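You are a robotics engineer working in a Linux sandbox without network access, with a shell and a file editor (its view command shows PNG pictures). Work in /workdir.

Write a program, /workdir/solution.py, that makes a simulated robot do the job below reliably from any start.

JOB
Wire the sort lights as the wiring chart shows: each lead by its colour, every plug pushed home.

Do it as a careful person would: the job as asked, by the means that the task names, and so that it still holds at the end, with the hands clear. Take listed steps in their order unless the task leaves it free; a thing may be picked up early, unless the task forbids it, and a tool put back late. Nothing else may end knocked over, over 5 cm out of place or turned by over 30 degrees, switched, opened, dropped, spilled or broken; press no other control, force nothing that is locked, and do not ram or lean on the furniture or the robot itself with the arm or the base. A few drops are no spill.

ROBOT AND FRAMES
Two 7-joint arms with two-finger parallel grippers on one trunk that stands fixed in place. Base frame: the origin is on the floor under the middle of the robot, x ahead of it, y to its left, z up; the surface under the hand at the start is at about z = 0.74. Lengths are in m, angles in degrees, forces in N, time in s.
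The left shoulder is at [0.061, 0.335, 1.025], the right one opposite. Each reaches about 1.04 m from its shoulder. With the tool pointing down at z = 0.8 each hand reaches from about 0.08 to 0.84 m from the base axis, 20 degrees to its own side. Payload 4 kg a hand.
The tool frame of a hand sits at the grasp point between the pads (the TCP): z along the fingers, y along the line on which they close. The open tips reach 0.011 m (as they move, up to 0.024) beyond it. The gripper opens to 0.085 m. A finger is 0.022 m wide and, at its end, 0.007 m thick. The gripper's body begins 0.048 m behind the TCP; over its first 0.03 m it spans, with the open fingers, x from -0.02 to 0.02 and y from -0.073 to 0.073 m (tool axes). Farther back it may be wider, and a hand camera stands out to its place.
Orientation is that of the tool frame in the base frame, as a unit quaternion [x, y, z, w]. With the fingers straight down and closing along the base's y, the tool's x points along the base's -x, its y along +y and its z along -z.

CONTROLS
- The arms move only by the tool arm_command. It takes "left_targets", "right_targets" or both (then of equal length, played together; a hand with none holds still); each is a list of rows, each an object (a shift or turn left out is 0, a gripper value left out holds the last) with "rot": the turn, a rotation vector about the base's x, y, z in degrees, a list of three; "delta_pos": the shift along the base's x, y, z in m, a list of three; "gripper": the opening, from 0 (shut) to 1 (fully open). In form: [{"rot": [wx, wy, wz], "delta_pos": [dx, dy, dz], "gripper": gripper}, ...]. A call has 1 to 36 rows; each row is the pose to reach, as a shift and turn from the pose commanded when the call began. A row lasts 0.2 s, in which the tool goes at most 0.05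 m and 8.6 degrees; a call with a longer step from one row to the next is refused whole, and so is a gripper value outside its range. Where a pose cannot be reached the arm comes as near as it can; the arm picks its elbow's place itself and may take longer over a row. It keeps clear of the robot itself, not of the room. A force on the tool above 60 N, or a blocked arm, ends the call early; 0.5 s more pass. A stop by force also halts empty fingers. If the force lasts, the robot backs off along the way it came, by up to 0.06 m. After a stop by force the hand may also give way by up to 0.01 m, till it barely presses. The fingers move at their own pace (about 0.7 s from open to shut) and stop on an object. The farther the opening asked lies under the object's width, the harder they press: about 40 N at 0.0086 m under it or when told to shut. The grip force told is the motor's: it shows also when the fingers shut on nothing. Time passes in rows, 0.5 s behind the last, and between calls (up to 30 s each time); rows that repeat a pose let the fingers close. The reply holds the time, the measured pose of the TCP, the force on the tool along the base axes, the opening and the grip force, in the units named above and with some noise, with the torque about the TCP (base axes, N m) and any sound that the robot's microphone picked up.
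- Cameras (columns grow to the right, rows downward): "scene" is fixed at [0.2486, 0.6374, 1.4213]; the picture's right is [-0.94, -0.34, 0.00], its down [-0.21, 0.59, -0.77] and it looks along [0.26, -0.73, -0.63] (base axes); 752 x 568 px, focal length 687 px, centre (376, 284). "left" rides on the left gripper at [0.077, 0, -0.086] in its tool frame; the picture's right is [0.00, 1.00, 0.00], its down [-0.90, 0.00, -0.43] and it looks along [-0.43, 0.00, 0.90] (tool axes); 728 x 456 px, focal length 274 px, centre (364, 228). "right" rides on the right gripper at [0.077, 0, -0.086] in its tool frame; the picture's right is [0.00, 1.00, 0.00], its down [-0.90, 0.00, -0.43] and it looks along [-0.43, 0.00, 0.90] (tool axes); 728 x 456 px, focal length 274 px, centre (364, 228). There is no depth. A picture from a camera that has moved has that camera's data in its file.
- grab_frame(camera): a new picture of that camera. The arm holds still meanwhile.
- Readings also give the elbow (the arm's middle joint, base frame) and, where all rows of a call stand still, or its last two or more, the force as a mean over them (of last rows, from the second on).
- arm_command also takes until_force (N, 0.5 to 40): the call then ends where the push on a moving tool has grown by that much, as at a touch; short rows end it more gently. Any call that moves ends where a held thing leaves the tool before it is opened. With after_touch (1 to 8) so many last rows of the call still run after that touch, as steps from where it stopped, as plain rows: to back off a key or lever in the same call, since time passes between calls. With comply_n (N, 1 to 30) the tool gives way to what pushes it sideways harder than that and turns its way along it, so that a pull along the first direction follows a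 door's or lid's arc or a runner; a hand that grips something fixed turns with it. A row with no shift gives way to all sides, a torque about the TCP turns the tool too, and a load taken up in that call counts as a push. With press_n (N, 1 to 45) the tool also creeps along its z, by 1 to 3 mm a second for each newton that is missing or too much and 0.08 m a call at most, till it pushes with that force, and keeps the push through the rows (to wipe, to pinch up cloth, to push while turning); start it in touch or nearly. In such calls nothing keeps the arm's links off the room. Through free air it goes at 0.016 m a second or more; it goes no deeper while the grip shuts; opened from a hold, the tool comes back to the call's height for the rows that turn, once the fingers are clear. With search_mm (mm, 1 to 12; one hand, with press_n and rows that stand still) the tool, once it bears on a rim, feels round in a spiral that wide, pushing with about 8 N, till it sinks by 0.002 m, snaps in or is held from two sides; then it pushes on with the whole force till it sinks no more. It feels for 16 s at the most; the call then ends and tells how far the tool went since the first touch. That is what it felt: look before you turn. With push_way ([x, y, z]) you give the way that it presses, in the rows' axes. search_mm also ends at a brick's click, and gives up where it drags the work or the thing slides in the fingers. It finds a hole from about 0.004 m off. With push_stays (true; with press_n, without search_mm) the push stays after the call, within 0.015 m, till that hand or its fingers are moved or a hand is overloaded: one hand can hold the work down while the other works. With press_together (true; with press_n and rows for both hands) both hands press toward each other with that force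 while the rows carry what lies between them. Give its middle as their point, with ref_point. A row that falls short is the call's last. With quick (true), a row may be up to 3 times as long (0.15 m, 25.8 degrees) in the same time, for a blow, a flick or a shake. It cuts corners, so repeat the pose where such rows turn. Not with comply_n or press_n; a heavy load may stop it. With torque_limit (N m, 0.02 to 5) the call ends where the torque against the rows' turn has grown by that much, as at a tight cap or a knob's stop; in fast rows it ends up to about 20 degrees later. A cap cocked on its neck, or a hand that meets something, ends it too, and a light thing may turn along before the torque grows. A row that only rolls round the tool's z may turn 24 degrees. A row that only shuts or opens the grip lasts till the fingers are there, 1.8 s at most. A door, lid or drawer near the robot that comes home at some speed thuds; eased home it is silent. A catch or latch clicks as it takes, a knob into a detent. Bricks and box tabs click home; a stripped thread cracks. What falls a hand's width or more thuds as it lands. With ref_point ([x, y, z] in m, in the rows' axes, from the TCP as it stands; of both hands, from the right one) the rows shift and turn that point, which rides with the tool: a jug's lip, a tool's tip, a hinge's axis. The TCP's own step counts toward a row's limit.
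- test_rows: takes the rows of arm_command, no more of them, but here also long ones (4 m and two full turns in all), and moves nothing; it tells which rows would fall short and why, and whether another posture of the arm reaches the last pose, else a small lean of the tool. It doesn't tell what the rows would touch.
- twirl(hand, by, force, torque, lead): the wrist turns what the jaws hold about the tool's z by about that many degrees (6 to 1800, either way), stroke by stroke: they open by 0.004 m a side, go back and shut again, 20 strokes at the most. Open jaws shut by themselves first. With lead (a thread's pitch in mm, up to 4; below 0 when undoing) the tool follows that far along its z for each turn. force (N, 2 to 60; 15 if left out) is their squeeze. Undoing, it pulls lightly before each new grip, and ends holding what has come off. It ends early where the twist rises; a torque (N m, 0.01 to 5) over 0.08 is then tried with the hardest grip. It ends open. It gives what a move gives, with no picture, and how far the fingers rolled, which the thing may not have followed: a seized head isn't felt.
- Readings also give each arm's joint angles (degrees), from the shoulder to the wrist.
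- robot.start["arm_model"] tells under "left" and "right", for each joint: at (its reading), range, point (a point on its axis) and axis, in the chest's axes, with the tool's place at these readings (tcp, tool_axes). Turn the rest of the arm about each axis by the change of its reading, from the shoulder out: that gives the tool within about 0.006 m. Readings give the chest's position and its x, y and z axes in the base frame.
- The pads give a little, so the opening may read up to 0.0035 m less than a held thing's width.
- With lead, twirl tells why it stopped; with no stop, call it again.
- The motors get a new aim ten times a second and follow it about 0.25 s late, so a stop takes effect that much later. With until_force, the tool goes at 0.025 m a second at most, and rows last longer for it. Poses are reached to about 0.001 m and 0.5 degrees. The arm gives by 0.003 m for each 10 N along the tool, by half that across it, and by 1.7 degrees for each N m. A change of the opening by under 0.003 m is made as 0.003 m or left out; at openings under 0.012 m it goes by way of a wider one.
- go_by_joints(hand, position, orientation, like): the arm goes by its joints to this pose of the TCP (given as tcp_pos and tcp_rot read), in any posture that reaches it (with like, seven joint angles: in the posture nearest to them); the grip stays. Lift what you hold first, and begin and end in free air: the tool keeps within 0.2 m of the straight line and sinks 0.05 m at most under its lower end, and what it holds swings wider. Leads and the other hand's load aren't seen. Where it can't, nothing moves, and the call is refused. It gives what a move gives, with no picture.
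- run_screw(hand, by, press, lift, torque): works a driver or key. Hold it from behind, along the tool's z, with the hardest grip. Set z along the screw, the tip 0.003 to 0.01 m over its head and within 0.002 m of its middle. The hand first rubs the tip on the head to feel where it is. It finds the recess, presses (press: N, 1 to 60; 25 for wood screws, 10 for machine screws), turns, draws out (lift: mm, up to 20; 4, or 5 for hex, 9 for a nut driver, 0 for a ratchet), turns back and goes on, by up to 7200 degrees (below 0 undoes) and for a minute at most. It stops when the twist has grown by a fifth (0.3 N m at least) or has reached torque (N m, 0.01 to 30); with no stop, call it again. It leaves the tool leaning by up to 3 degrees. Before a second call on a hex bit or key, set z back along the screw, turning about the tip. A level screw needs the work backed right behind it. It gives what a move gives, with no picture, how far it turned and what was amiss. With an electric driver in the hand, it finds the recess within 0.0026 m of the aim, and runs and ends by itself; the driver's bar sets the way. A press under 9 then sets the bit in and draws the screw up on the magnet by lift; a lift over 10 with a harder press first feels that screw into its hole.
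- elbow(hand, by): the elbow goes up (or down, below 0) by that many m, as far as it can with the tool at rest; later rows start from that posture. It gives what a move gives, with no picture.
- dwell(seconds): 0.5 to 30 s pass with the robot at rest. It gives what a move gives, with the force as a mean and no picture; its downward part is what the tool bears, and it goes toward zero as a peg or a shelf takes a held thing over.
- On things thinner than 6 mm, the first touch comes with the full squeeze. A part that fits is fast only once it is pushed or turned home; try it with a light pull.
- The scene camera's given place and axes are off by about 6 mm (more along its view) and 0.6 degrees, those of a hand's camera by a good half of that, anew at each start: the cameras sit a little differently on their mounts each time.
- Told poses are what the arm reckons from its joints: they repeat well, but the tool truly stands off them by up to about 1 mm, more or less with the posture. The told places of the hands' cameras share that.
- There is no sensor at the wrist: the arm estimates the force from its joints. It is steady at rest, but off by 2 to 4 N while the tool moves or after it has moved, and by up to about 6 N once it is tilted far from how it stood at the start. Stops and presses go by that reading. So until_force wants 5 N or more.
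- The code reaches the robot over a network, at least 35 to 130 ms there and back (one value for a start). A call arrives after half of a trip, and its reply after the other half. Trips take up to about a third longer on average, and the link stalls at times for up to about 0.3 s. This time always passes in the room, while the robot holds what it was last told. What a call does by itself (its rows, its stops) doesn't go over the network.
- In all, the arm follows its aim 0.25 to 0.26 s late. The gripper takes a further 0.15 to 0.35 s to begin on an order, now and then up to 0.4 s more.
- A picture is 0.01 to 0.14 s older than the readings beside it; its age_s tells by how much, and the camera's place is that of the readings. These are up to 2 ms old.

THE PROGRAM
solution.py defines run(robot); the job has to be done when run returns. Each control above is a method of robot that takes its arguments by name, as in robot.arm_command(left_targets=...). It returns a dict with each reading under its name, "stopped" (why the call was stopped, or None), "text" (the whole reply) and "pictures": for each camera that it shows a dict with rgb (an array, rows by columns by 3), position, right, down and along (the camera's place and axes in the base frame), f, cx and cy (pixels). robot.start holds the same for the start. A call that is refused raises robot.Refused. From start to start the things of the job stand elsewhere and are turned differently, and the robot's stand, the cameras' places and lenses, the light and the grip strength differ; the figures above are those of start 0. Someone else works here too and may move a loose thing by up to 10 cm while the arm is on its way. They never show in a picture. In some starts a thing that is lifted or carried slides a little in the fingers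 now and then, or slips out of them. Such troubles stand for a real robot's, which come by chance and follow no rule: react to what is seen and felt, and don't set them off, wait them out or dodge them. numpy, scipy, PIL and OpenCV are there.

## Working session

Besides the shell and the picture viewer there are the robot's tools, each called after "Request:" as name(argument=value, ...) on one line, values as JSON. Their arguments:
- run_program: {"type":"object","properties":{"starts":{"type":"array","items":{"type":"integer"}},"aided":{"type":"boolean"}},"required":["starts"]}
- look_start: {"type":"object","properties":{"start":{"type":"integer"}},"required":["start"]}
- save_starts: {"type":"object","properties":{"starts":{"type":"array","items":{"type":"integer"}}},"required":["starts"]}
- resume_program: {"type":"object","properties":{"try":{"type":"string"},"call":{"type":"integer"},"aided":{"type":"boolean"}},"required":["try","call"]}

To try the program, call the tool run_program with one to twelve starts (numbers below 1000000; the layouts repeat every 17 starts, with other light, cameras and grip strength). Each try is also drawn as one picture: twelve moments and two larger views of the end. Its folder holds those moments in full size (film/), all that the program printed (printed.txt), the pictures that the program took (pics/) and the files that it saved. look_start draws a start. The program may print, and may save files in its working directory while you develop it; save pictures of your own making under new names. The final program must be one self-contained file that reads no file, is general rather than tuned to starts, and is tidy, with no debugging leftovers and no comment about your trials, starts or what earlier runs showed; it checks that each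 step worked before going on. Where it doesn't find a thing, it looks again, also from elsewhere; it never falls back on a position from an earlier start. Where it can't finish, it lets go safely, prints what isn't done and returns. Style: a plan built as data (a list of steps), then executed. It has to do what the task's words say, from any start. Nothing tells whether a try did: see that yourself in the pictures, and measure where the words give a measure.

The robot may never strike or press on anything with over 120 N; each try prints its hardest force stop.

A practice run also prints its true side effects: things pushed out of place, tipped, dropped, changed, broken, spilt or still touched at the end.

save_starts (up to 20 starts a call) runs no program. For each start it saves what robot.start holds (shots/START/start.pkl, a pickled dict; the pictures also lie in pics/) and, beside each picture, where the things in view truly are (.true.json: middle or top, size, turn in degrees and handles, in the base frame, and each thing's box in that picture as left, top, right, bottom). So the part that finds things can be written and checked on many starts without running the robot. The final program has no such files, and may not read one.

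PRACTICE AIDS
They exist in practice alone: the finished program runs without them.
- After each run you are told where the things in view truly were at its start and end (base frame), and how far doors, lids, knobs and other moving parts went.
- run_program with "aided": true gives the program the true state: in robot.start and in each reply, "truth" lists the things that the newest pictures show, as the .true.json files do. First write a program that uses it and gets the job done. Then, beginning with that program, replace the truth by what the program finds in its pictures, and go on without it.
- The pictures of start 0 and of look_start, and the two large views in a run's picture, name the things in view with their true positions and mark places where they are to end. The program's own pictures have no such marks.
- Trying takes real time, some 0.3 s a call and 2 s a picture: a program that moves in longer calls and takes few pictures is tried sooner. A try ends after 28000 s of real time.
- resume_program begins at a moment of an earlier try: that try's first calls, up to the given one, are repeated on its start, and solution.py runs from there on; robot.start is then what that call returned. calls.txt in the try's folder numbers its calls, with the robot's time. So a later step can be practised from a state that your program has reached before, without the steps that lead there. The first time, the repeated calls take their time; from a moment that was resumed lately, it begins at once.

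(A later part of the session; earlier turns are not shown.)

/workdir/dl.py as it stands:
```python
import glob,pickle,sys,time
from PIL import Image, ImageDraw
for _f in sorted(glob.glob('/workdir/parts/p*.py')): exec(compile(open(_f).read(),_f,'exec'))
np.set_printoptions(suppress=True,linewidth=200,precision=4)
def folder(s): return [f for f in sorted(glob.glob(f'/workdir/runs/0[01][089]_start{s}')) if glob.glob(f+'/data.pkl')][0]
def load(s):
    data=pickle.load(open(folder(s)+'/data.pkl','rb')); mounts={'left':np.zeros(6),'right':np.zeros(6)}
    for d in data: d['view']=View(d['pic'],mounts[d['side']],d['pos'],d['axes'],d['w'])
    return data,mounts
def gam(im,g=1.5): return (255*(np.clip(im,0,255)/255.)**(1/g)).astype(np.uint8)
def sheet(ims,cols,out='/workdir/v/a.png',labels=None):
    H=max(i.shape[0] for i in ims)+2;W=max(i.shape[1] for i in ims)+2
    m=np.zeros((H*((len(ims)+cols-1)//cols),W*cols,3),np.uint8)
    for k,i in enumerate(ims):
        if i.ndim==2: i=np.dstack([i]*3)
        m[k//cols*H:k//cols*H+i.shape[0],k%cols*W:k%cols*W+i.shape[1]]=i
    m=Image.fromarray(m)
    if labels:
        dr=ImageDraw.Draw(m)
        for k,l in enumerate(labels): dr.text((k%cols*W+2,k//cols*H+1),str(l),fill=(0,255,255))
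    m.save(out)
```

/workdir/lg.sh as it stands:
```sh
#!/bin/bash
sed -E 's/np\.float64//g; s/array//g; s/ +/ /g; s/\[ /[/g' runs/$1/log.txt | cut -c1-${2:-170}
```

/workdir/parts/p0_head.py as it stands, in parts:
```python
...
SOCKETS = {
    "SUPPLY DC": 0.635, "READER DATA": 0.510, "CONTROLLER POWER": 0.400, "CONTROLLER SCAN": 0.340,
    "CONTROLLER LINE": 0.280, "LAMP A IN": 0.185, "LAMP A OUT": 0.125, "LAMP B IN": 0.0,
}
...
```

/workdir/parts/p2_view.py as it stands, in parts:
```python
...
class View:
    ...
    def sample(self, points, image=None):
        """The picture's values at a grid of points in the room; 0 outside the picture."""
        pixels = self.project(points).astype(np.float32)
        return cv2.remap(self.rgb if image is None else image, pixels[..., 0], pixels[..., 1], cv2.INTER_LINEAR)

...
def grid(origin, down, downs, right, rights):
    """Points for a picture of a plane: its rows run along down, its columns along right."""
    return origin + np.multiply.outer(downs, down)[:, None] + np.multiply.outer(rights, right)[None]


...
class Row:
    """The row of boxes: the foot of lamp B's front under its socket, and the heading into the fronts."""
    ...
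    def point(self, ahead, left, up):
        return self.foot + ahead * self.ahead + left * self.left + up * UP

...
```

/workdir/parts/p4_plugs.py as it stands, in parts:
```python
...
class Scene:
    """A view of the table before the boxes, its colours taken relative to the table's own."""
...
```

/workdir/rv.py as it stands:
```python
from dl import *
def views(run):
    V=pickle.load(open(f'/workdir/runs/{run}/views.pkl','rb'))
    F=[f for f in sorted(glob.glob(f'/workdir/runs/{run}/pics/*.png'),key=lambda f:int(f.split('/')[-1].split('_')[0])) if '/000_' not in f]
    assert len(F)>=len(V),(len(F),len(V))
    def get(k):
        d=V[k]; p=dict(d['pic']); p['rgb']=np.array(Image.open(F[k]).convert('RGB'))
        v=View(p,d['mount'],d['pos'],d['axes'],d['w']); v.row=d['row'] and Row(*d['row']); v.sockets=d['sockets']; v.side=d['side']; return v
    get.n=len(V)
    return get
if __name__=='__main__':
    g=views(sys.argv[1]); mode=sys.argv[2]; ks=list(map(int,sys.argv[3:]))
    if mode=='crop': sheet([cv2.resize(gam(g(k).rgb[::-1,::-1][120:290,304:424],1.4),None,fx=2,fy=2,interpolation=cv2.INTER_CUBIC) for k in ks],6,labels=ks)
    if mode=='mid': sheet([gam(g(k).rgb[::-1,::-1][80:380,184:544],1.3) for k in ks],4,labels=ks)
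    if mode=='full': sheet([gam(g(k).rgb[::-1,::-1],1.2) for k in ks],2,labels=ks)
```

Request:
run_program(starts=[35,37,38,41,43,45])

```text
start 35: the program ran to its end; ended at 819 s after 492 calls; force stops 0; side effects: none; picture: runs/016_start35/film.png
truly, at the start (base frame, m): red lead middle [0.439, 0.164, 0.744]; red plug middle [0.485, 0.282, 0.746], turned -56.0 degrees; red plug middle [0.566, 0.159, 0.747], turned -59.0 degrees; grey lead middle [0.501, 0.059, 0.743]; grey plug middle [0.612, 0.092, 0.745], turned -104.0 degrees; grey plug middle [0.586, -0.016, 0.745], turned -100.0 degrees; yellow lead middle [0.483, -0.072, 0.743]; yellow plug middle [0.592, -0.087, 0.747], turned -122.0 degrees; yellow plug middle [0.544, -0.163, 0.747], turned -122.0 degrees; white lead middle [0.349, -0.267, 0.735]; white plug middle [0.456, -0.234, 0.747], turned -99.0 degrees; white plug middle [0.44, -0.333, 0.747], turned -99.0 degrees
truly, at the end (base frame, m): red lead middle [0.547, 0.172, 0.759]; red plug middle [0.635, 0.29, 0.78], turned -90.0 degrees; red plug middle [0.635, 0.055, 0.78], turned -91.0 degrees; grey lead middle [0.525, 0.043, 0.753]; grey plug middle [0.612, 0.091, 0.745], turned -100.0 degrees; grey plug middle [0.634, -0.005, 0.78], turned -90.0 degrees; yellow lead middle [0.539, -0.112, 0.761]; yellow plug middle [0.636, -0.065, 0.78], turned -90.0 degrees; yellow plug middle [0.636, -0.16, 0.78], turned -90.0 degrees; white lead middle [0.539, -0.283, 0.761]; white plug middle [0.636, -0.22, 0.78], turned -90.0 degrees; white plug middle [0.636, -0.345, 0.78], turned -90.0 degrees
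plug_in READER DATA: no hand can get at the grey plug.
plug_in READER DATA: no hand can get at the grey plug.
plug_in READER DATA: no hand can get at the grey plug.
plug_in READER DATA: no hand can get at the grey plug.
plug_in READER DATA: no hand can get at the grey plug.
plug_in READER DATA: no hand can get at the grey plug.
plug_in READER DATA: no hand can get at the grey plug.
plug_in READER DATA: no hand can get at the grey plug.
plug_in READER DATA: no hand can get at the grey plug.
plug_in READER DATA: no hand can get at the grey plug.
plug_in READER DATA: no hand can get at the grey plug.
plug_in READER DATA: no hand can get at the grey plug.
plug_in READER DATA: no hand can get at the grey plug.
plug_in READER DATA: no hand can get at the grey plug.
plug_in READER DATA: no hand can get at the grey plug.
Not done: the grey plug is not home in READER DATA.

start 37: the program ran to its end; ended at 771 s after 495 calls; force stops 0; side effects: none; picture: runs/016_start37/film.png
truly, at the start (base frame, m): red lead middle [0.485, 0.374, 0.743]; red plug middle [0.601, 0.427, 0.746], turned -102.0 degrees; red plug middle [0.571, 0.28, 0.746], turned -101.0 degrees; grey lead middle [0.528, 0.112, 0.743]; grey plug middle [0.626, 0.172, 0.745], turned -88.0 degrees; grey plug middle [0.63, 0.062, 0.745], turned -88.0 degrees; yellow lead middle [0.569, -0.065, 0.743]; yellow plug middle [0.67, -0.021, 0.747], turned -91.0 degrees; yellow plug middle [0.669, -0.111, 0.747], turned -91.0 degrees; white lead middle [0.431, -0.16, 0.742]; white plug middle [0.542, -0.14, 0.747], turned -106.0 degrees; white plug middle [0.515, -0.236, 0.747], turned -106.0 degrees
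truly, at the end (base frame, m): red lead middle [0.595, 0.272, 0.762]; red plug middle [0.685, 0.39, 0.779], turned -89.0 degrees; red plug middle [0.685, 0.155, 0.779], turned -89.0 degrees; grey lead middle [0.592, 0.18, 0.76]; grey plug middle [0.684, 0.265, 0.78], turned -90.0 degrees; grey plug middle [0.684, 0.095, 0.78], turned -90.0 degrees; yellow lead middle [0.579, -0.034, 0.753]; yellow plug middle [0.669, -0.02, 0.747], turned -106.0 degrees; yellow plug middle [0.686, -0.06, 0.78], turned -90.0 degrees; white lead middle [0.589, -0.183, 0.761]; white plug middle [0.686, -0.12, 0.78], turned -90.0 degrees; white plug middle [0.686, -0.245, 0.78], turned -90.0 degrees
plug_in CONTROLLER LINE: no hand can get at the yellow plug.
plug_in CONTROLLER LINE: no hand can get at the yellow plug.
plug_in CONTROLLER LINE: no hand can get at the yellow plug.
plug_in CONTROLLER LINE: no hand can get at the yellow plug.
plug_in CONTROLLER LINE: no hand can get at the yellow plug.
plug_in CONTROLLER LINE: no hand can get at the yellow plug.
plug_in CONTROLLER LINE: no hand can get at the yellow plug.
plug_in CONTROLLER LINE: no hand can get at the yellow plug.
plug_in CONTROLLER LINE: no hand can get at the yellow plug.
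plug_in CONTROLLER LINE: no hand can get at the yellow plug.
plug_in CONTROLLER LINE: no hand can get at the yellow plug.
plug_in CONTROLLER LINE: no hand can get at the yellow plug.
plug_in CONTROLLER LINE: no hand can get at the yellow plug.
plug_in CONTROLLER LINE: no hand can get at the yellow plug.
plug_in CONTROLLER LINE: no hand can get at the yellow plug.
Not done: the yellow plug is not home in CONTROLLER LINE.

start 38: the program ran to its end; ended at 771 s after 507 calls; force stops 0; side effects: none; picture: runs/016_start38/film.png
truly, at the start (base frame, m): red lead middle [0.437, 0.268, 0.743]; red plug middle [0.554, 0.317, 0.746], turned -103.0 degrees; red plug middle [0.52, 0.171, 0.746], turned -103.0 degrees; grey lead middle [0.483, -0.033, 0.743]; grey plug middle [0.535, 0.073, 0.745], turned -54.0 degrees; grey plug middle [0.593, -0.021, 0.746], turned -52.0 degrees; yellow lead middle [0.509, -0.078, 0.745]; yellow plug middle [0.622, -0.101, 0.747], turned -119.0 degrees; yellow plug middle [0.565, -0.166, 0.747], turned -122.0 degrees; white lead middle [0.435, -0.264, 0.743]; white plug middle [0.549, -0.269, 0.747], turned -119.0 degrees; white plug middle [0.5, -0.357, 0.747], turned -119.0 degrees
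truly, at the end (base frame, m): red lead middle [0.545, 0.172, 0.763]; red plug middle [0.635, 0.29, 0.78], turned -90.0 degrees; red plug middle [0.635, 0.055, 0.78], turned -90.0 degrees; grey lead middle [0.544, 0.071, 0.759]; grey plug middle [0.635, 0.165, 0.78], turned -90.0 degrees; grey plug middle [0.634, -0.005, 0.78], turned -90.0 degrees; yellow lead middle [0.559, -0.072, 0.766]; yellow plug middle [0.624, -0.091, 0.747], turned -158.0 degrees; yellow plug middle [0.636, -0.16, 0.78], turned -90.0 degrees; white lead middle [0.539, -0.283, 0.761]; white plug middle [0.636, -0.22, 0.78], turned -90.0 degrees; white plug middle [0.636, -0.345, 0.78], turned -90.0 degrees
plug_in CONTROLLER LINE: no hand can get at the yellow plug.
plug_in CONTROLLER LINE: there is no room for the hand at the yellow plug.
plug_in CONTROLLER LINE: no hand can get at the yellow plug.
plug_in CONTROLLER LINE: no hand can get at the yellow plug.
plug_in CONTROLLER LINE: no hand can get at the yellow plug.
plug_in CONTROLLER LINE: no hand can get at the yellow plug.
plug_in CONTROLLER LINE: no hand can get at the yellow plug.
plug_in CONTROLLER LINE: no hand can get at the yellow plug.
plug_in CONTROLLER LINE: no hand can get at the yellow plug.
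plug_in CONTROLLER LINE: no hand can get at the yellow plug.
plug_in CONTROLLER LINE: no hand can get at the yellow plug.
plug_in CONTROLLER LINE: no hand can get at the yellow plug.
plug_in CONTROLLER LINE: no hand can get at the yellow plug.
plug_in CONTROLLER LINE: no hand can get at the yellow plug.
plug_in CONTROLLER LINE: no hand can get at the yellow plug.
Not done: the yellow plug is not home in CONTROLLER LINE.

start 41: the program ran to its end; ended at 605 s after 416 calls; force stops 0; side effects: none; picture: runs/016_start41/film.png
truly, at the start (base frame, m): red lead middle [0.412, 0.171, 0.743]; red plug middle [0.453, 0.292, 0.746], turned -55.0 degrees; red plug middle [0.539, 0.169, 0.746], turned -55.0 degrees; grey lead middle [0.476, -0.047, 0.743]; grey plug middle [0.545, 0.044, 0.745], turned -66.0 degrees; grey plug middle [0.59, -0.056, 0.745], turned -66.0 degrees; yellow lead middle [0.464, -0.116, 0.745]; yellow plug middle [0.574, -0.116, 0.747], turned -115.0 degrees; yellow plug middle [0.538, -0.198, 0.747], turned -114.0 degrees; white lead middle [0.423, -0.286, 0.743]; white plug middle [0.535, -0.268, 0.747], turned -107.0 degrees; white plug middle [0.505, -0.364, 0.747], turned -107.0 degrees
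truly, at the end (base frame, m): red lead middle [0.546, 0.172, 0.763]; red plug middle [0.635, 0.29, 0.78], turned -90.0 degrees; red plug middle [0.635, 0.055, 0.78], turned -90.0 degrees; grey lead middle [0.542, 0.08, 0.76]; grey plug middle [0.634, 0.165, 0.78], turned -90.0 degrees; grey plug middle [0.634, -0.005, 0.78], turned -90.0 degrees; yellow lead middle [0.539, -0.113, 0.761]; yellow plug middle [0.636, -0.065, 0.78], turned -90.0 degrees; yellow plug middle [0.636, -0.16, 0.78], turned -90.0 degrees; white lead middle [0.539, -0.282, 0.761]; white plug middle [0.636, -0.22, 0.78], turned -90.0 degrees; white plug middle [0.636, -0.345, 0.78], turned -90.0 degrees
plug_in CONTROLLER POWER: the red plug has to be laid in a better place first.
All eight plugs are home.

start 43: the program ran to its end; ended at 563 s after 406 calls; force stops 0; side effects: none; picture: runs/016_start43/film.png
truly, at the start (base frame, m): red lead middle [0.384, 0.241, 0.742]; red plug middle [0.472, 0.333, 0.746], turned -79.0 degrees; red plug middle [0.499, 0.187, 0.746], turned -79.0 degrees; grey lead middle [0.452, 0.096, 0.743]; grey plug middle [0.554, 0.149, 0.745], turned -92.0 degrees; grey plug middle [0.551, 0.039, 0.745], turned -92.0 degrees; yellow lead middle [0.508, -0.046, 0.743]; yellow plug middle [0.617, -0.061, 0.747], turned -122.0 degrees; yellow plug middle [0.569, -0.138, 0.747], turned -122.0 degrees; white lead middle [0.48, -0.411, 0.743]; white plug middle [0.536, -0.313, 0.747], turned -56.0 degrees; white plug middle [0.592, -0.396, 0.747], turned -56.0 degrees
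truly, at the end (base frame, m): red lead middle [0.546, 0.172, 0.763]; red plug middle [0.635, 0.29, 0.78], turned -90.0 degrees; red plug middle [0.635, 0.055, 0.78], turned -90.0 degrees; grey lead middle [0.542, 0.08, 0.76]; grey plug middle [0.634, 0.165, 0.78], turned -90.0 degrees; grey plug middle [0.634, -0.005, 0.78], turned -90.0 degrees; yellow lead middle [0.538, -0.112, 0.761]; yellow plug middle [0.636, -0.065, 0.78], turned -90.0 degrees; yellow plug middle [0.636, -0.16, 0.779], turned -90.0 degrees; white lead middle [0.539, -0.282, 0.761]; white plug middle [0.636, -0.22, 0.78], turned -90.0 degrees; white plug middle [0.636, -0.345, 0.78], turned -90.0 degrees
All eight plugs are home.

start 45: the program ran to its end; ended at 897 s after 562 calls; force stops 0; side effects: none; picture: runs/016_start45/film.png
truly, at the start (base frame, m): red lead middle [0.455, 0.189, 0.743]; red plug middle [0.505, 0.306, 0.746], turned -59.0 degrees; red plug middle [0.582, 0.177, 0.746], turned -59.0 degrees; grey lead middle [0.49, -0.043, 0.743]; grey plug middle [0.581, 0.026, 0.745], turned -82.0 degrees; grey plug middle [0.597, -0.083, 0.745], turned -82.0 degrees; yellow lead middle [0.408, -0.126, 0.743]; yellow plug middle [0.496, -0.058, 0.747], turned -76.0 degrees; yellow plug middle [0.517, -0.145, 0.747], turned -76.0 degrees; white lead middle [0.45, -0.369, 0.743]; white plug middle [0.51, -0.273, 0.747], turned -58.0 degrees; white plug middle [0.563, -0.358, 0.747], turned -58.0 degrees
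truly, at the end (base frame, m): red lead middle [0.547, 0.172, 0.758]; red plug middle [0.635, 0.29, 0.779], turned -90.0 degrees; red plug middle [0.635, 0.055, 0.779], turned -90.0 degrees; grey lead middle [0.572, 0.073, 0.818]; grey plug middle [0.634, 0.164, 0.781], turned -89.0 degrees; grey plug middle [0.634, -0.005, 0.78], turned -90.0 degrees; yellow lead middle [0.542, -0.086, 0.776]; yellow plug middle [0.626, 0.016, 0.758], turned -70.0 degrees; yellow plug middle [0.636, -0.16, 0.78], turned -90.0 degrees; white lead middle [0.539, -0.283, 0.761]; white plug middle [0.636, -0.22, 0.78], turned -90.0 degrees; white plug middle [0.636, -0.345, 0.78], turned -90.0 degrees
plug_in CONTROLLER LINE: the yellow plug has to be laid in a better place first.
plug_in CONTROLLER LINE: there is no room for the hand at the yellow plug.
plug_in CONTROLLER LINE: there is no room for the hand at the yellow plug.
plug_in CONTROLLER LINE: there is no room for the hand at the yellow plug.
plug_in CONTROLLER LINE: there is no room for the hand at the yellow plug.
plug_in CONTROLLER LINE: no hand can get at the yellow plug.
plug_in CONTROLLER LINE: no hand can get at the yellow plug.
plug_in CONTROLLER LINE: no hand can get at the yellow plug.
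plug_in CONTROLLER LINE: no hand can get at the yellow plug.
plug_in CONTROLLER LINE: no hand can get at the yellow plug.
plug_in CONTROLLER LINE: no hand can get at the yellow plug.
plug_in CONTROLLER LINE: no hand can get at the yellow plug.
plug_in CONTROLLER LINE: no hand can get at the yellow plug.
plug_in CONTROLLER LINE: no hand can get at the yellow plug.
plug_in CONTROLLER LINE: no hand can get at the yellow plug.
Not done: the yellow plug is not home in CONTROLLER LINE.
```

```bash
cd /workdir; for s in 35 37 38 45; do echo == $s; ./lg.sh 016_start$s 200 | grep -E 'look for|hover|SHORT|TEXT|ELBOW|SETBACK|order|lay|STEP plug' | cut -d' ' -f3- | uniq | head -42; done | sed -E 's/\(\(\[/[/g; s/\]\),/]/g; s/match.*room/room/; s/\[[-0-9. ]*\.\]$//' | cut -c1-150
```

```text
== 35
#13 look for red [[0.485, 0.282] 34, 0.82, 0.03), [0.566, 0.159] 31, 0.75, 0.03)]
#14 look for grey [[0.586, -0.016] -10, 0.8, 0.03), [0.613, 0.091] -14, 0.77, 0.03)]
#15 look for yellow [[0.592, -0.087] -31, 0.81, 0.03), [0.543, -0.163] -32, 0.79, 0.03)]
#16 look for white [[0.439, -0.333] -9, 0.87, 0.03), [0.456, -0.234] -8, 0.83, 0.03)]
order ('red', 'grey', 'yellow', 'white') 1.3193 {'red': [[], []], 'grey': [[], []], 'yellow': [[], []], 'white': [[], []]}
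STEP plug_in CONTROLLER POWER
#17 look for red [[0.485, 0.282] 34, 0.77, 0.03), [0.567, 0.159] 31, 0.71, 0.03)]
#18 hover [0.567 0.1586 0.7465] 31.2 room 0.03 ((0.027), True, 15, 31) 
STEP plug_in SUPPLY DC
#22 look for red [[0.488, 0.28 ] 55, 0.78, 0.03)]
#23 hover [0.4879 0.28 0.7465] 54.3 room 0.03 ((0.027), True, 15, 54) 
STEP plug_in READER DATA
#27 look for grey [[0.586, -0.016] -10, 0.76, 0.03), [0.613, 0.092] -13, 0.75, 0.019)]
SETBACK no hand can get at the grey plug
STEP plug_in READER DATA
#28 look for grey [[0.587, -0.016] -10, 0.78, 0.03), [0.614, 0.092] -13, 0.74, 0.019)]
SETBACK no hand can get at the grey plug
STEP plug_in READER DATA
#29 look for grey [[0.586, -0.016] -11, 0.77, 0.03), [0.614, 0.092] -13, 0.75, 0.019)]
SETBACK no hand can get at the grey plug
STEP plug_in READER DATA
#30 look for grey [[0.586, -0.016] -10, 0.78, 0.03), [0.614, 0.092] -13, 0.75, 0.019)]
SETBACK no hand can get at the grey plug
STEP plug_in READER DATA
#31 look for grey [[0.587, -0.016] -10, 0.77, 0.03), [0.614, 0.092] -13, 0.73, 0.018)]
SETBACK no hand can get at the grey plug
STEP plug_in CONTROLLER SCAN
#32 look for grey [[0.587, -0.016] -10, 0.78, 0.03), [0.614, 0.092] -13, 0.75, 0.019)]
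#33 hover [0.5857 -0.0158 0.7455] -9.9 room 0.03 ((0.031), True, 25, -10) 
STEP plug_in CONTROLLER LINE
#37 look for yellow [[0.592, -0.087] -31, 0.83, 0.03), [0.543, -0.163] -32, 0.79, 0.03)]
#38 hover [0.5921 -0.0872 0.747 ] -32.1 room 0.03 ((0.031), True, 25, -32) 
STEP plug_in LAMP A IN
#42 look for yellow [[0.543, -0.163] -31, 0.78, 0.03)]
#43 hover [0.5432 -0.1631 0.747 ] -31.5 room 0.03 ((0.031), True, 15, -32) 
STEP plug_in LAMP A OUT
#47 look for white [[0.439, -0.333] -9, 0.86, 0.03), [0.456, -0.234] -9, 0.82, 0.03)]
#48 hover [0.4552 -0.2341 0.747 ] -9.6 room 0.03 ((0.031), True, 15, -10) 
STEP plug_in LAMP B IN
#52 look for white [[0.452, -0.343] -72, 0.83, 0.03)]
#53 hover [0.4519 -0.3424 0.747 ] -72.9 room 0.03 ((0.031), True, 15, -73) 
ELBOW -0.1883
== 37
#13 look for red [[0.573, 0.276] -12, 0.9, 0.03), [0.604, 0.423] -12, 0.89, 0.03)]
#14 look for grey [[0.632, 0.057] 1, 0.86, 0.03), [0.628, 0.167] 1, 0.8, 0.03)]
#15 look for yellow [[0.668, -0.112] -2, 0.77, 0.03), [0.668, -0.022] -1, 0.73, 0.03)]
#16 look for white [[0.514, -0.236] -16, 0.82, 0.03), [0.54 , -0.139] -15, 0.76, 0.018)]
order ('grey', 'yellow', 'white', 'red') 0.9722 {'red': [[], []], 'grey': [[], []], 'yellow': [[], []], 'white': [[], []]}
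STEP plug_in CONTROLLER SCAN
#17 look for grey [[0.633, 0.057] 1, 0.85, 0.03), [0.629, 0.168] 2, 0.83, 0.03)]
#18 hover [0.6311 0.0581 0.7455] 1.5 room 0.03 ((0.031), True, 15, 1) 
STEP plug_in READER DATA
#22 look for grey [[0.629, 0.168] 1, 0.81, 0.03)]
#23 hover [0.6275 0.1678 0.7455] 0.6 room 0.03 ((0.031), True, 15, 1) 
STEP plug_in LAMP A IN
#27 look for yellow [[0.668, -0.021] -1, 0.76, 0.03), [0.668, -0.112] -3, 0.72, 0.002)]
#28 hover [0.6682 -0.1124 0.747 ] -3.0 room 0.03 ((0.031), True, 15, -3) 
STEP plug_in CONTROLLER LINE
#32 look for yellow [[0.667, -0.02 ] -16, 0.77, 0.005)]
SETBACK no hand can get at the yellow plug
STEP plug_in CONTROLLER LINE
#33 look for yellow [[0.667, -0.019] -16, 0.77, 0.03)]
SETBACK no hand can get at the yellow plug
STEP plug_in CONTROLLER LINE
#34 look for yellow [[0.667, -0.019] -16, 0.76, 0.03)]
SETBACK no hand can get at the yellow plug
STEP plug_in CONTROLLER LINE
#35 look for yellow [[0.667, -0.019] -16, 0.76, 0.03)]
SETBACK no hand can get at the yellow plug
STEP plug_in CONTROLLER LINE
#36 look for yellow [[0.667, -0.019] -16, 0.76, 0.03)]
SETBACK no hand can get at the yellow plug
STEP plug_in LAMP A OUT
#37 look for white [[0.513, -0.236] -16, 0.83, 0.03), [0.54 , -0.139] -15, 0.77, 0.03)]
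#38 hover [0.5405 -0.1392 0.747 ] -15.0 room 0.03 ((0.031), True, 15, -15) 
STEP plug_in LAMP B IN
#42 look for white [[0.523, -0.239] -62, 0.78, 0.03)]
#43 hover [0.524 -0.24 0.747] -62.4 room 0.03 ((0.031), True, 15, -62) 
ELBOW -0.1597
STEP plug_in SUPPLY DC
ELBOW -0.1697
#47 look for red [[0.573, 0.276] -12, 0.91, 0.03), [0.604, 0.423] -12, 0.88, 0.03)]
#48 hover [0.5998 0.4236 0.7465] -12.0 room 0.03 ((0.027), True, 15, -12) 
STEP plug_in CONTROLLER POWER
#52 look for red [[0.57 , 0.275] -8, 0.91, 0.03)]
== 38
#13 look for red [[0.521, 0.171] -14, 0.91, 0.03), [0.555, 0.317] -13, 0.89, 0.03)]
#14 look for grey [[0.593, -0.021] 37, 0.84, 0.03), [0.535, 0.073] 35, 0.81, 0.03)]
#15 look for yellow [[0.621, -0.1 ] -27, 0.74, 0.007), [0.563, -0.166] -32, 0.72, 0.002)]
#16 look for white [[0.498, -0.356] -29, 0.75, 0.03), [0.547, -0.268] -29, 0.69, 0.03)]
order ('grey', 'yellow', 'white', 'red') 0.9681 {'red': [[], []], 'grey': [[], []], 'yellow': [[], []], 'white': [[], []]}
STEP plug_in CONTROLLER SCAN
#17 look for grey [[0.594, -0.021] 37, 0.82, 0.03), [0.535, 0.073] 35, 0.81, 0.03)]
#18 hover [0.5931 -0.0213 0.7455] 37.5 room 0.03 ((0.031), True, 15, 37) 
STEP plug_in READER DATA
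#22 look for grey [[0.535, 0.074] 31, 0.82, 0.03)]
#23 hover [0.5345 0.0734 0.7455] 30.9 room 0.03 ((0.031), True, 15, 31) 
STEP plug_in CONTROLLER LINE
#27 look for yellow [[0.621, -0.094] -54, 0.72, 0.003), [0.558, -0.154] -57, 0.71, 0.03)]
SETBACK no hand can get at the yellow plug
STEP plug_in CONTROLLER LINE
#28 look for yellow [[0.621, -0.094] -53, 0.73, 0.003), [0.558, -0.154] -56, 0.71, 0.002)]
#29 hover [0.6209 -0.0939 0.747 ] -56.1 room 0.03 None 
SETBACK there is no room for the hand at the yellow plug
STEP plug_in CONTROLLER LINE
#30 look for yellow [[0.558, -0.154] -57, 0.73, 0.03), [0.621, -0.094] -53, 0.72, 0.003)]
SETBACK no hand can get at the yellow plug
STEP plug_in CONTROLLER LINE
#31 look for yellow [[0.558, -0.154] -57, 0.73, 0.03), [0.621, -0.094] -53, 0.72, 0.003)]
SETBACK no hand can get at the yellow plug
STEP plug_in CONTROLLER LINE
#32 look for yellow [[0.558, -0.154] -57, 0.73, 0.03), [0.621, -0.094] -53, 0.72, 0.003)]
SETBACK no hand can get at the yellow plug
STEP plug_in LAMP A IN
#33 look for yellow [[0.558, -0.154] -57, 0.73, 0.03), [0.621, -0.094] -53, 0.72, 0.003)]
#34 hover [0.5583 -0.1548 0.747 ] -58.5 room 0.03 ((0.031), True, 15, -59) 
STEP plug_in LAMP A OUT
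#38 look for white [[0.498, -0.357] -30, 0.76, 0.03), [0.547, -0.268] -29, 0.65, 0.03)]
#39 hover [0.5471 -0.2686 0.747 ] -27.9 room 0.03 ((0.031), True, 15, -28) 
STEP plug_in LAMP B IN
#43 look for white [[0.502, -0.356] -48, 0.78, 0.03)]
#44 hover [0.5025 -0.3562 0.747 ] -47.1 room 0.03 ((0.031), True, 15, -47) 
ELBOW -0.1783
STEP plug_in SUPPLY DC
#48 look for red [[0.52 , 0.171] -14, 0.93, 0.03), [0.555, 0.317] -13, 0.89, 0.03)]
#49 hover [0.5552 0.3169 0.7465] -13.5 room 0.03 ((0.027), True, 15, -14) 
STEP plug_in CONTROLLER POWER
#53 look for red [[0.52 , 0.169] -11, 0.91, 0.03)]
== 45
#13 look for red [[0.506, 0.306] 31, 0.83, 0.03), [0.582, 0.177] 30, 0.78, 0.03)]
#14 look for grey [[0.598, -0.084] 7, 0.83, 0.03), [0.582, 0.025] 7, 0.78, 0.03)]
#15 look for yellow [[0.515, -0.148] 13, 0.79, 0.03), [0.493, -0.06 ] 13, 0.76, 0.026)]
#16 look for white [[0.562, -0.36 ] 31, 0.83, 0.03), [0.509, -0.275] 31, 0.78, 0.03)]
order ('white', 'grey', 'yellow', 'red') 1.5858 {'red': [[], []], 'grey': [[], []], 'yellow': [[], []], 'white': [[], []]}
STEP plug_in LAMP B IN
#17 look for white [[0.562, -0.36 ] 32, 0.82, 0.03), [0.509, -0.275] 31, 0.76, 0.03)]
#18 hover [0.5624 -0.3594 0.747 ] 31.8 room 0.03 ((0.031), True, 15, 32) 
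STEP plug_in LAMP A OUT
#22 look for white [[0.509, -0.275] 31, 0.8, 0.03)]
#23 hover [0.5092 -0.2749 0.747 ] 31.5 room 0.03 ((0.031), True, 15, 31) 
STEP plug_in CONTROLLER SCAN
#27 look for grey [[0.599, -0.084] 7, 0.8, 0.03), [0.583, 0.025] 8, 0.76, 0.03)]
#28 hover [0.5978 -0.0836 0.7455] 8.1 room 0.03 ((0.031), True, 15, 8) 
STEP plug_in READER DATA
#32 look for grey [[0.582, 0.026] 1, 0.75, 0.03)]
#33 hover [0.5812 0.0261 0.7455] 0.9 room 0.03 ((0.031), True, 25, 1) 
STEP plug_in LAMP A IN
#37 look for yellow [[0.514, 0.049] 24, 0.89, 0.003), [0.516, -0.145] -16, 0.76, 0.03)]
#38 hover [0.5171 -0.1453 0.747 ] -15.6 room 0.03 ((0.031), True, 15, -16) 
STEP plug_in CONTROLLER LINE
#42 look for yellow [[0.514, 0.053] 65, 0.79, 0.003)]
#43 hover [0.5154 0.0539 0.747 ] 66.3 room 0.0025 ((0.023), np.False_, 5, 66) 
SETBACK the yellow plug has to be laid in a better place first
lay down [0.5695 0.0529 0.7404]
TEXT right ['heard: thud']
STEP plug_in CONTROLLER LINE
#45 look for yellow [[0.588, 0.026] 28, 0.85, 0.021)]
#46 hover [0.5908 0.0244 0.747 ] 36.9 room 0.03 None 
SETBACK there is no room for the hand at the yellow plug
STEP plug_in CONTROLLER LINE
#47 look for yellow [[0.588, 0.026] 26, 0.84, 0.018)]
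#48 hover [0.5909 0.0239 0.747 ] 36.9 room 0.03 None 
SETBACK there is no room for the hand at the yellow plug
STEP plug_in CONTROLLER LINE
#49 look for yellow [[0.589, 0.026] 26, 0.83, 0.018)]
#50 hover [0.5904 0.0239 0.747 ] 36.9 room 0.03 None 
SETBACK there is no room for the hand at the yellow plug
STEP plug_in CONTROLLER LINE
#51 look for yellow [[0.588, 0.026] 26, 0.83, 0.018)]
#52 hover [0.5907 0.0245 0.747 ] 37.5 room 0.03 None 
SETBACK there is no room for the hand at the yellow plug
```

```bash
cd /workdir && cat > rv2.py <<'E'
from rv import *
# rv2.py RUN:k RUN:k ... -> wide crops of the table
ims=[];lab=[]
for a in sys.argv[1:]:
    run,ks=a.split(':'); g=views(glob.glob('/workdir/runs/'+run+'*')[0].split('/')[-1] if not glob.glob('/workdir/runs/'+run) else run)
    for k in ks.split(','):
        ims.append(gam(g(int(k)).rgb[::-1,::-1][60:380,134:594],1.3)); lab.append(run+':'+k)
sheet(ims,3,labels=lab)
E
python rv2.py 016_start35:27 016_start37:32 016_start38:15,27 016_start45:15,32,37,42,45
```

```text
(no output)
```

View /workdir/v/a.png

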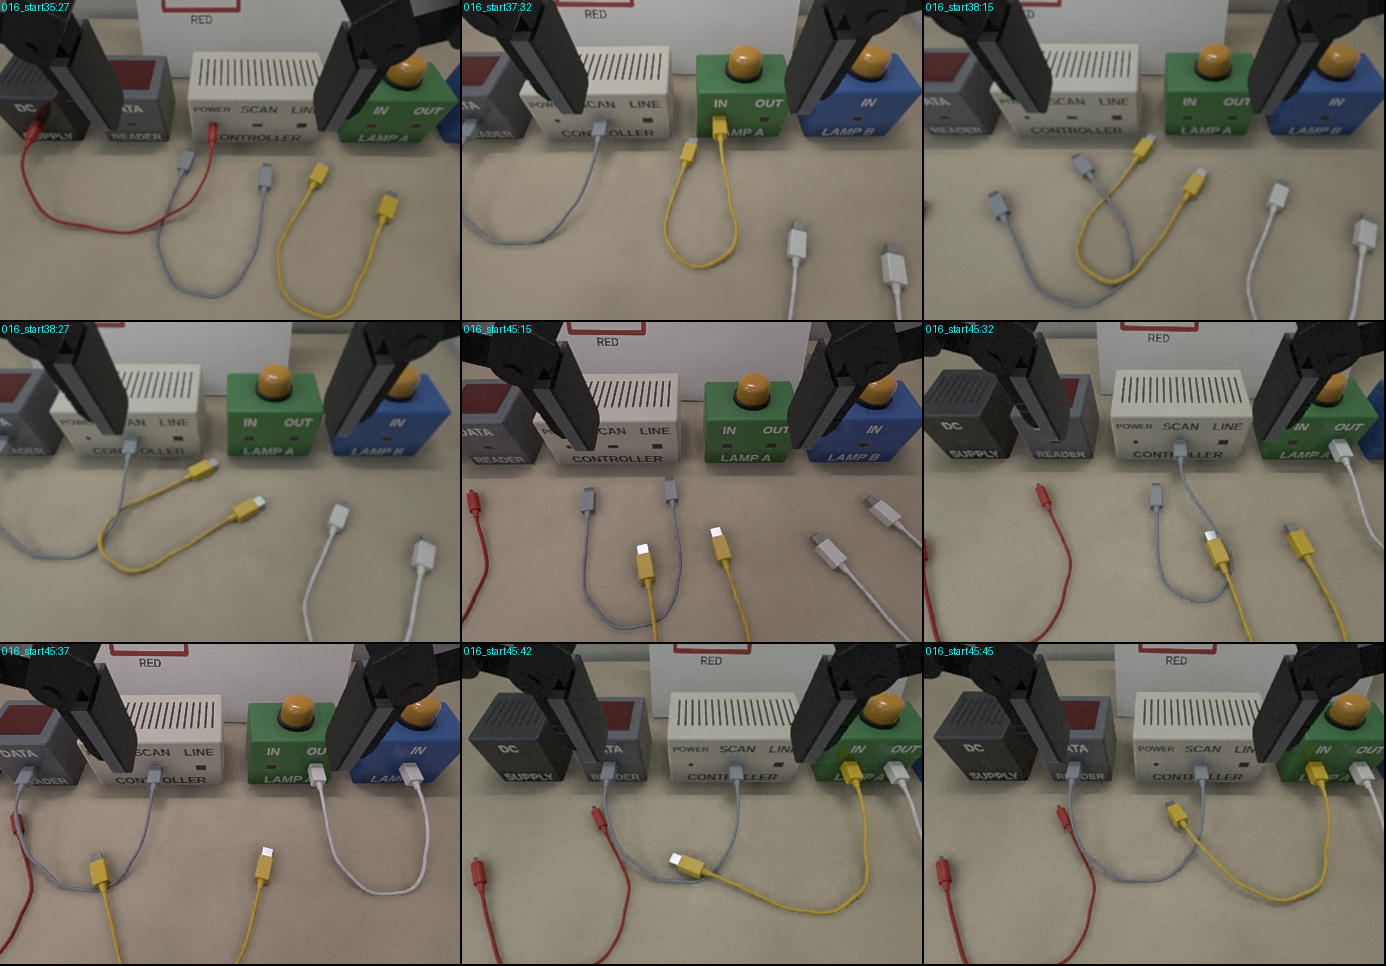

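```bash
cd /workdir && cat > t11.py <<'E'
from dl import *
ims=[];lab=[]
for s in map(int,sys.argv[1:]):
    data,mounts=load(s); cal=pickle.load(open(f'v/cal{s}.pkl','rb'))
    for k in mounts: mounts[k][:]=cal[k][0]
    acc=0;W=0
    for d in data:
        if d['tag']!='over': continue
        v=d['view']; row=Row(*cal[d['side']][1:3]); sc=Scene(v,row)
        P=grid(row.point(0,0,0.003),-row.ahead,np.arange(-0.01,0.36,0.0016),-row.left,np.arange(-0.80,0.16,0.0016))
        w=v.sample(P,v.clear)/np.linalg.norm(P-v.told_pos,axis=-1)**40
        acc=acc+v.sample(P)/sc.table*w[...,None].astype(float); W=W+w
    im=gam(acc/(W[...,None]+1e-9)*120,1.2).copy()
    for n,l in SOCKETS.items():
        x=int((0.80-l)/0.0016); cv2.line(im,(x,0),(x,12),(255,0,255),2)
    ims.append(im); lab.append(s)
sheet(ims,3,labels=lab)
E
python t11.py $(seq 0 16)
```

```text
(no output)
```

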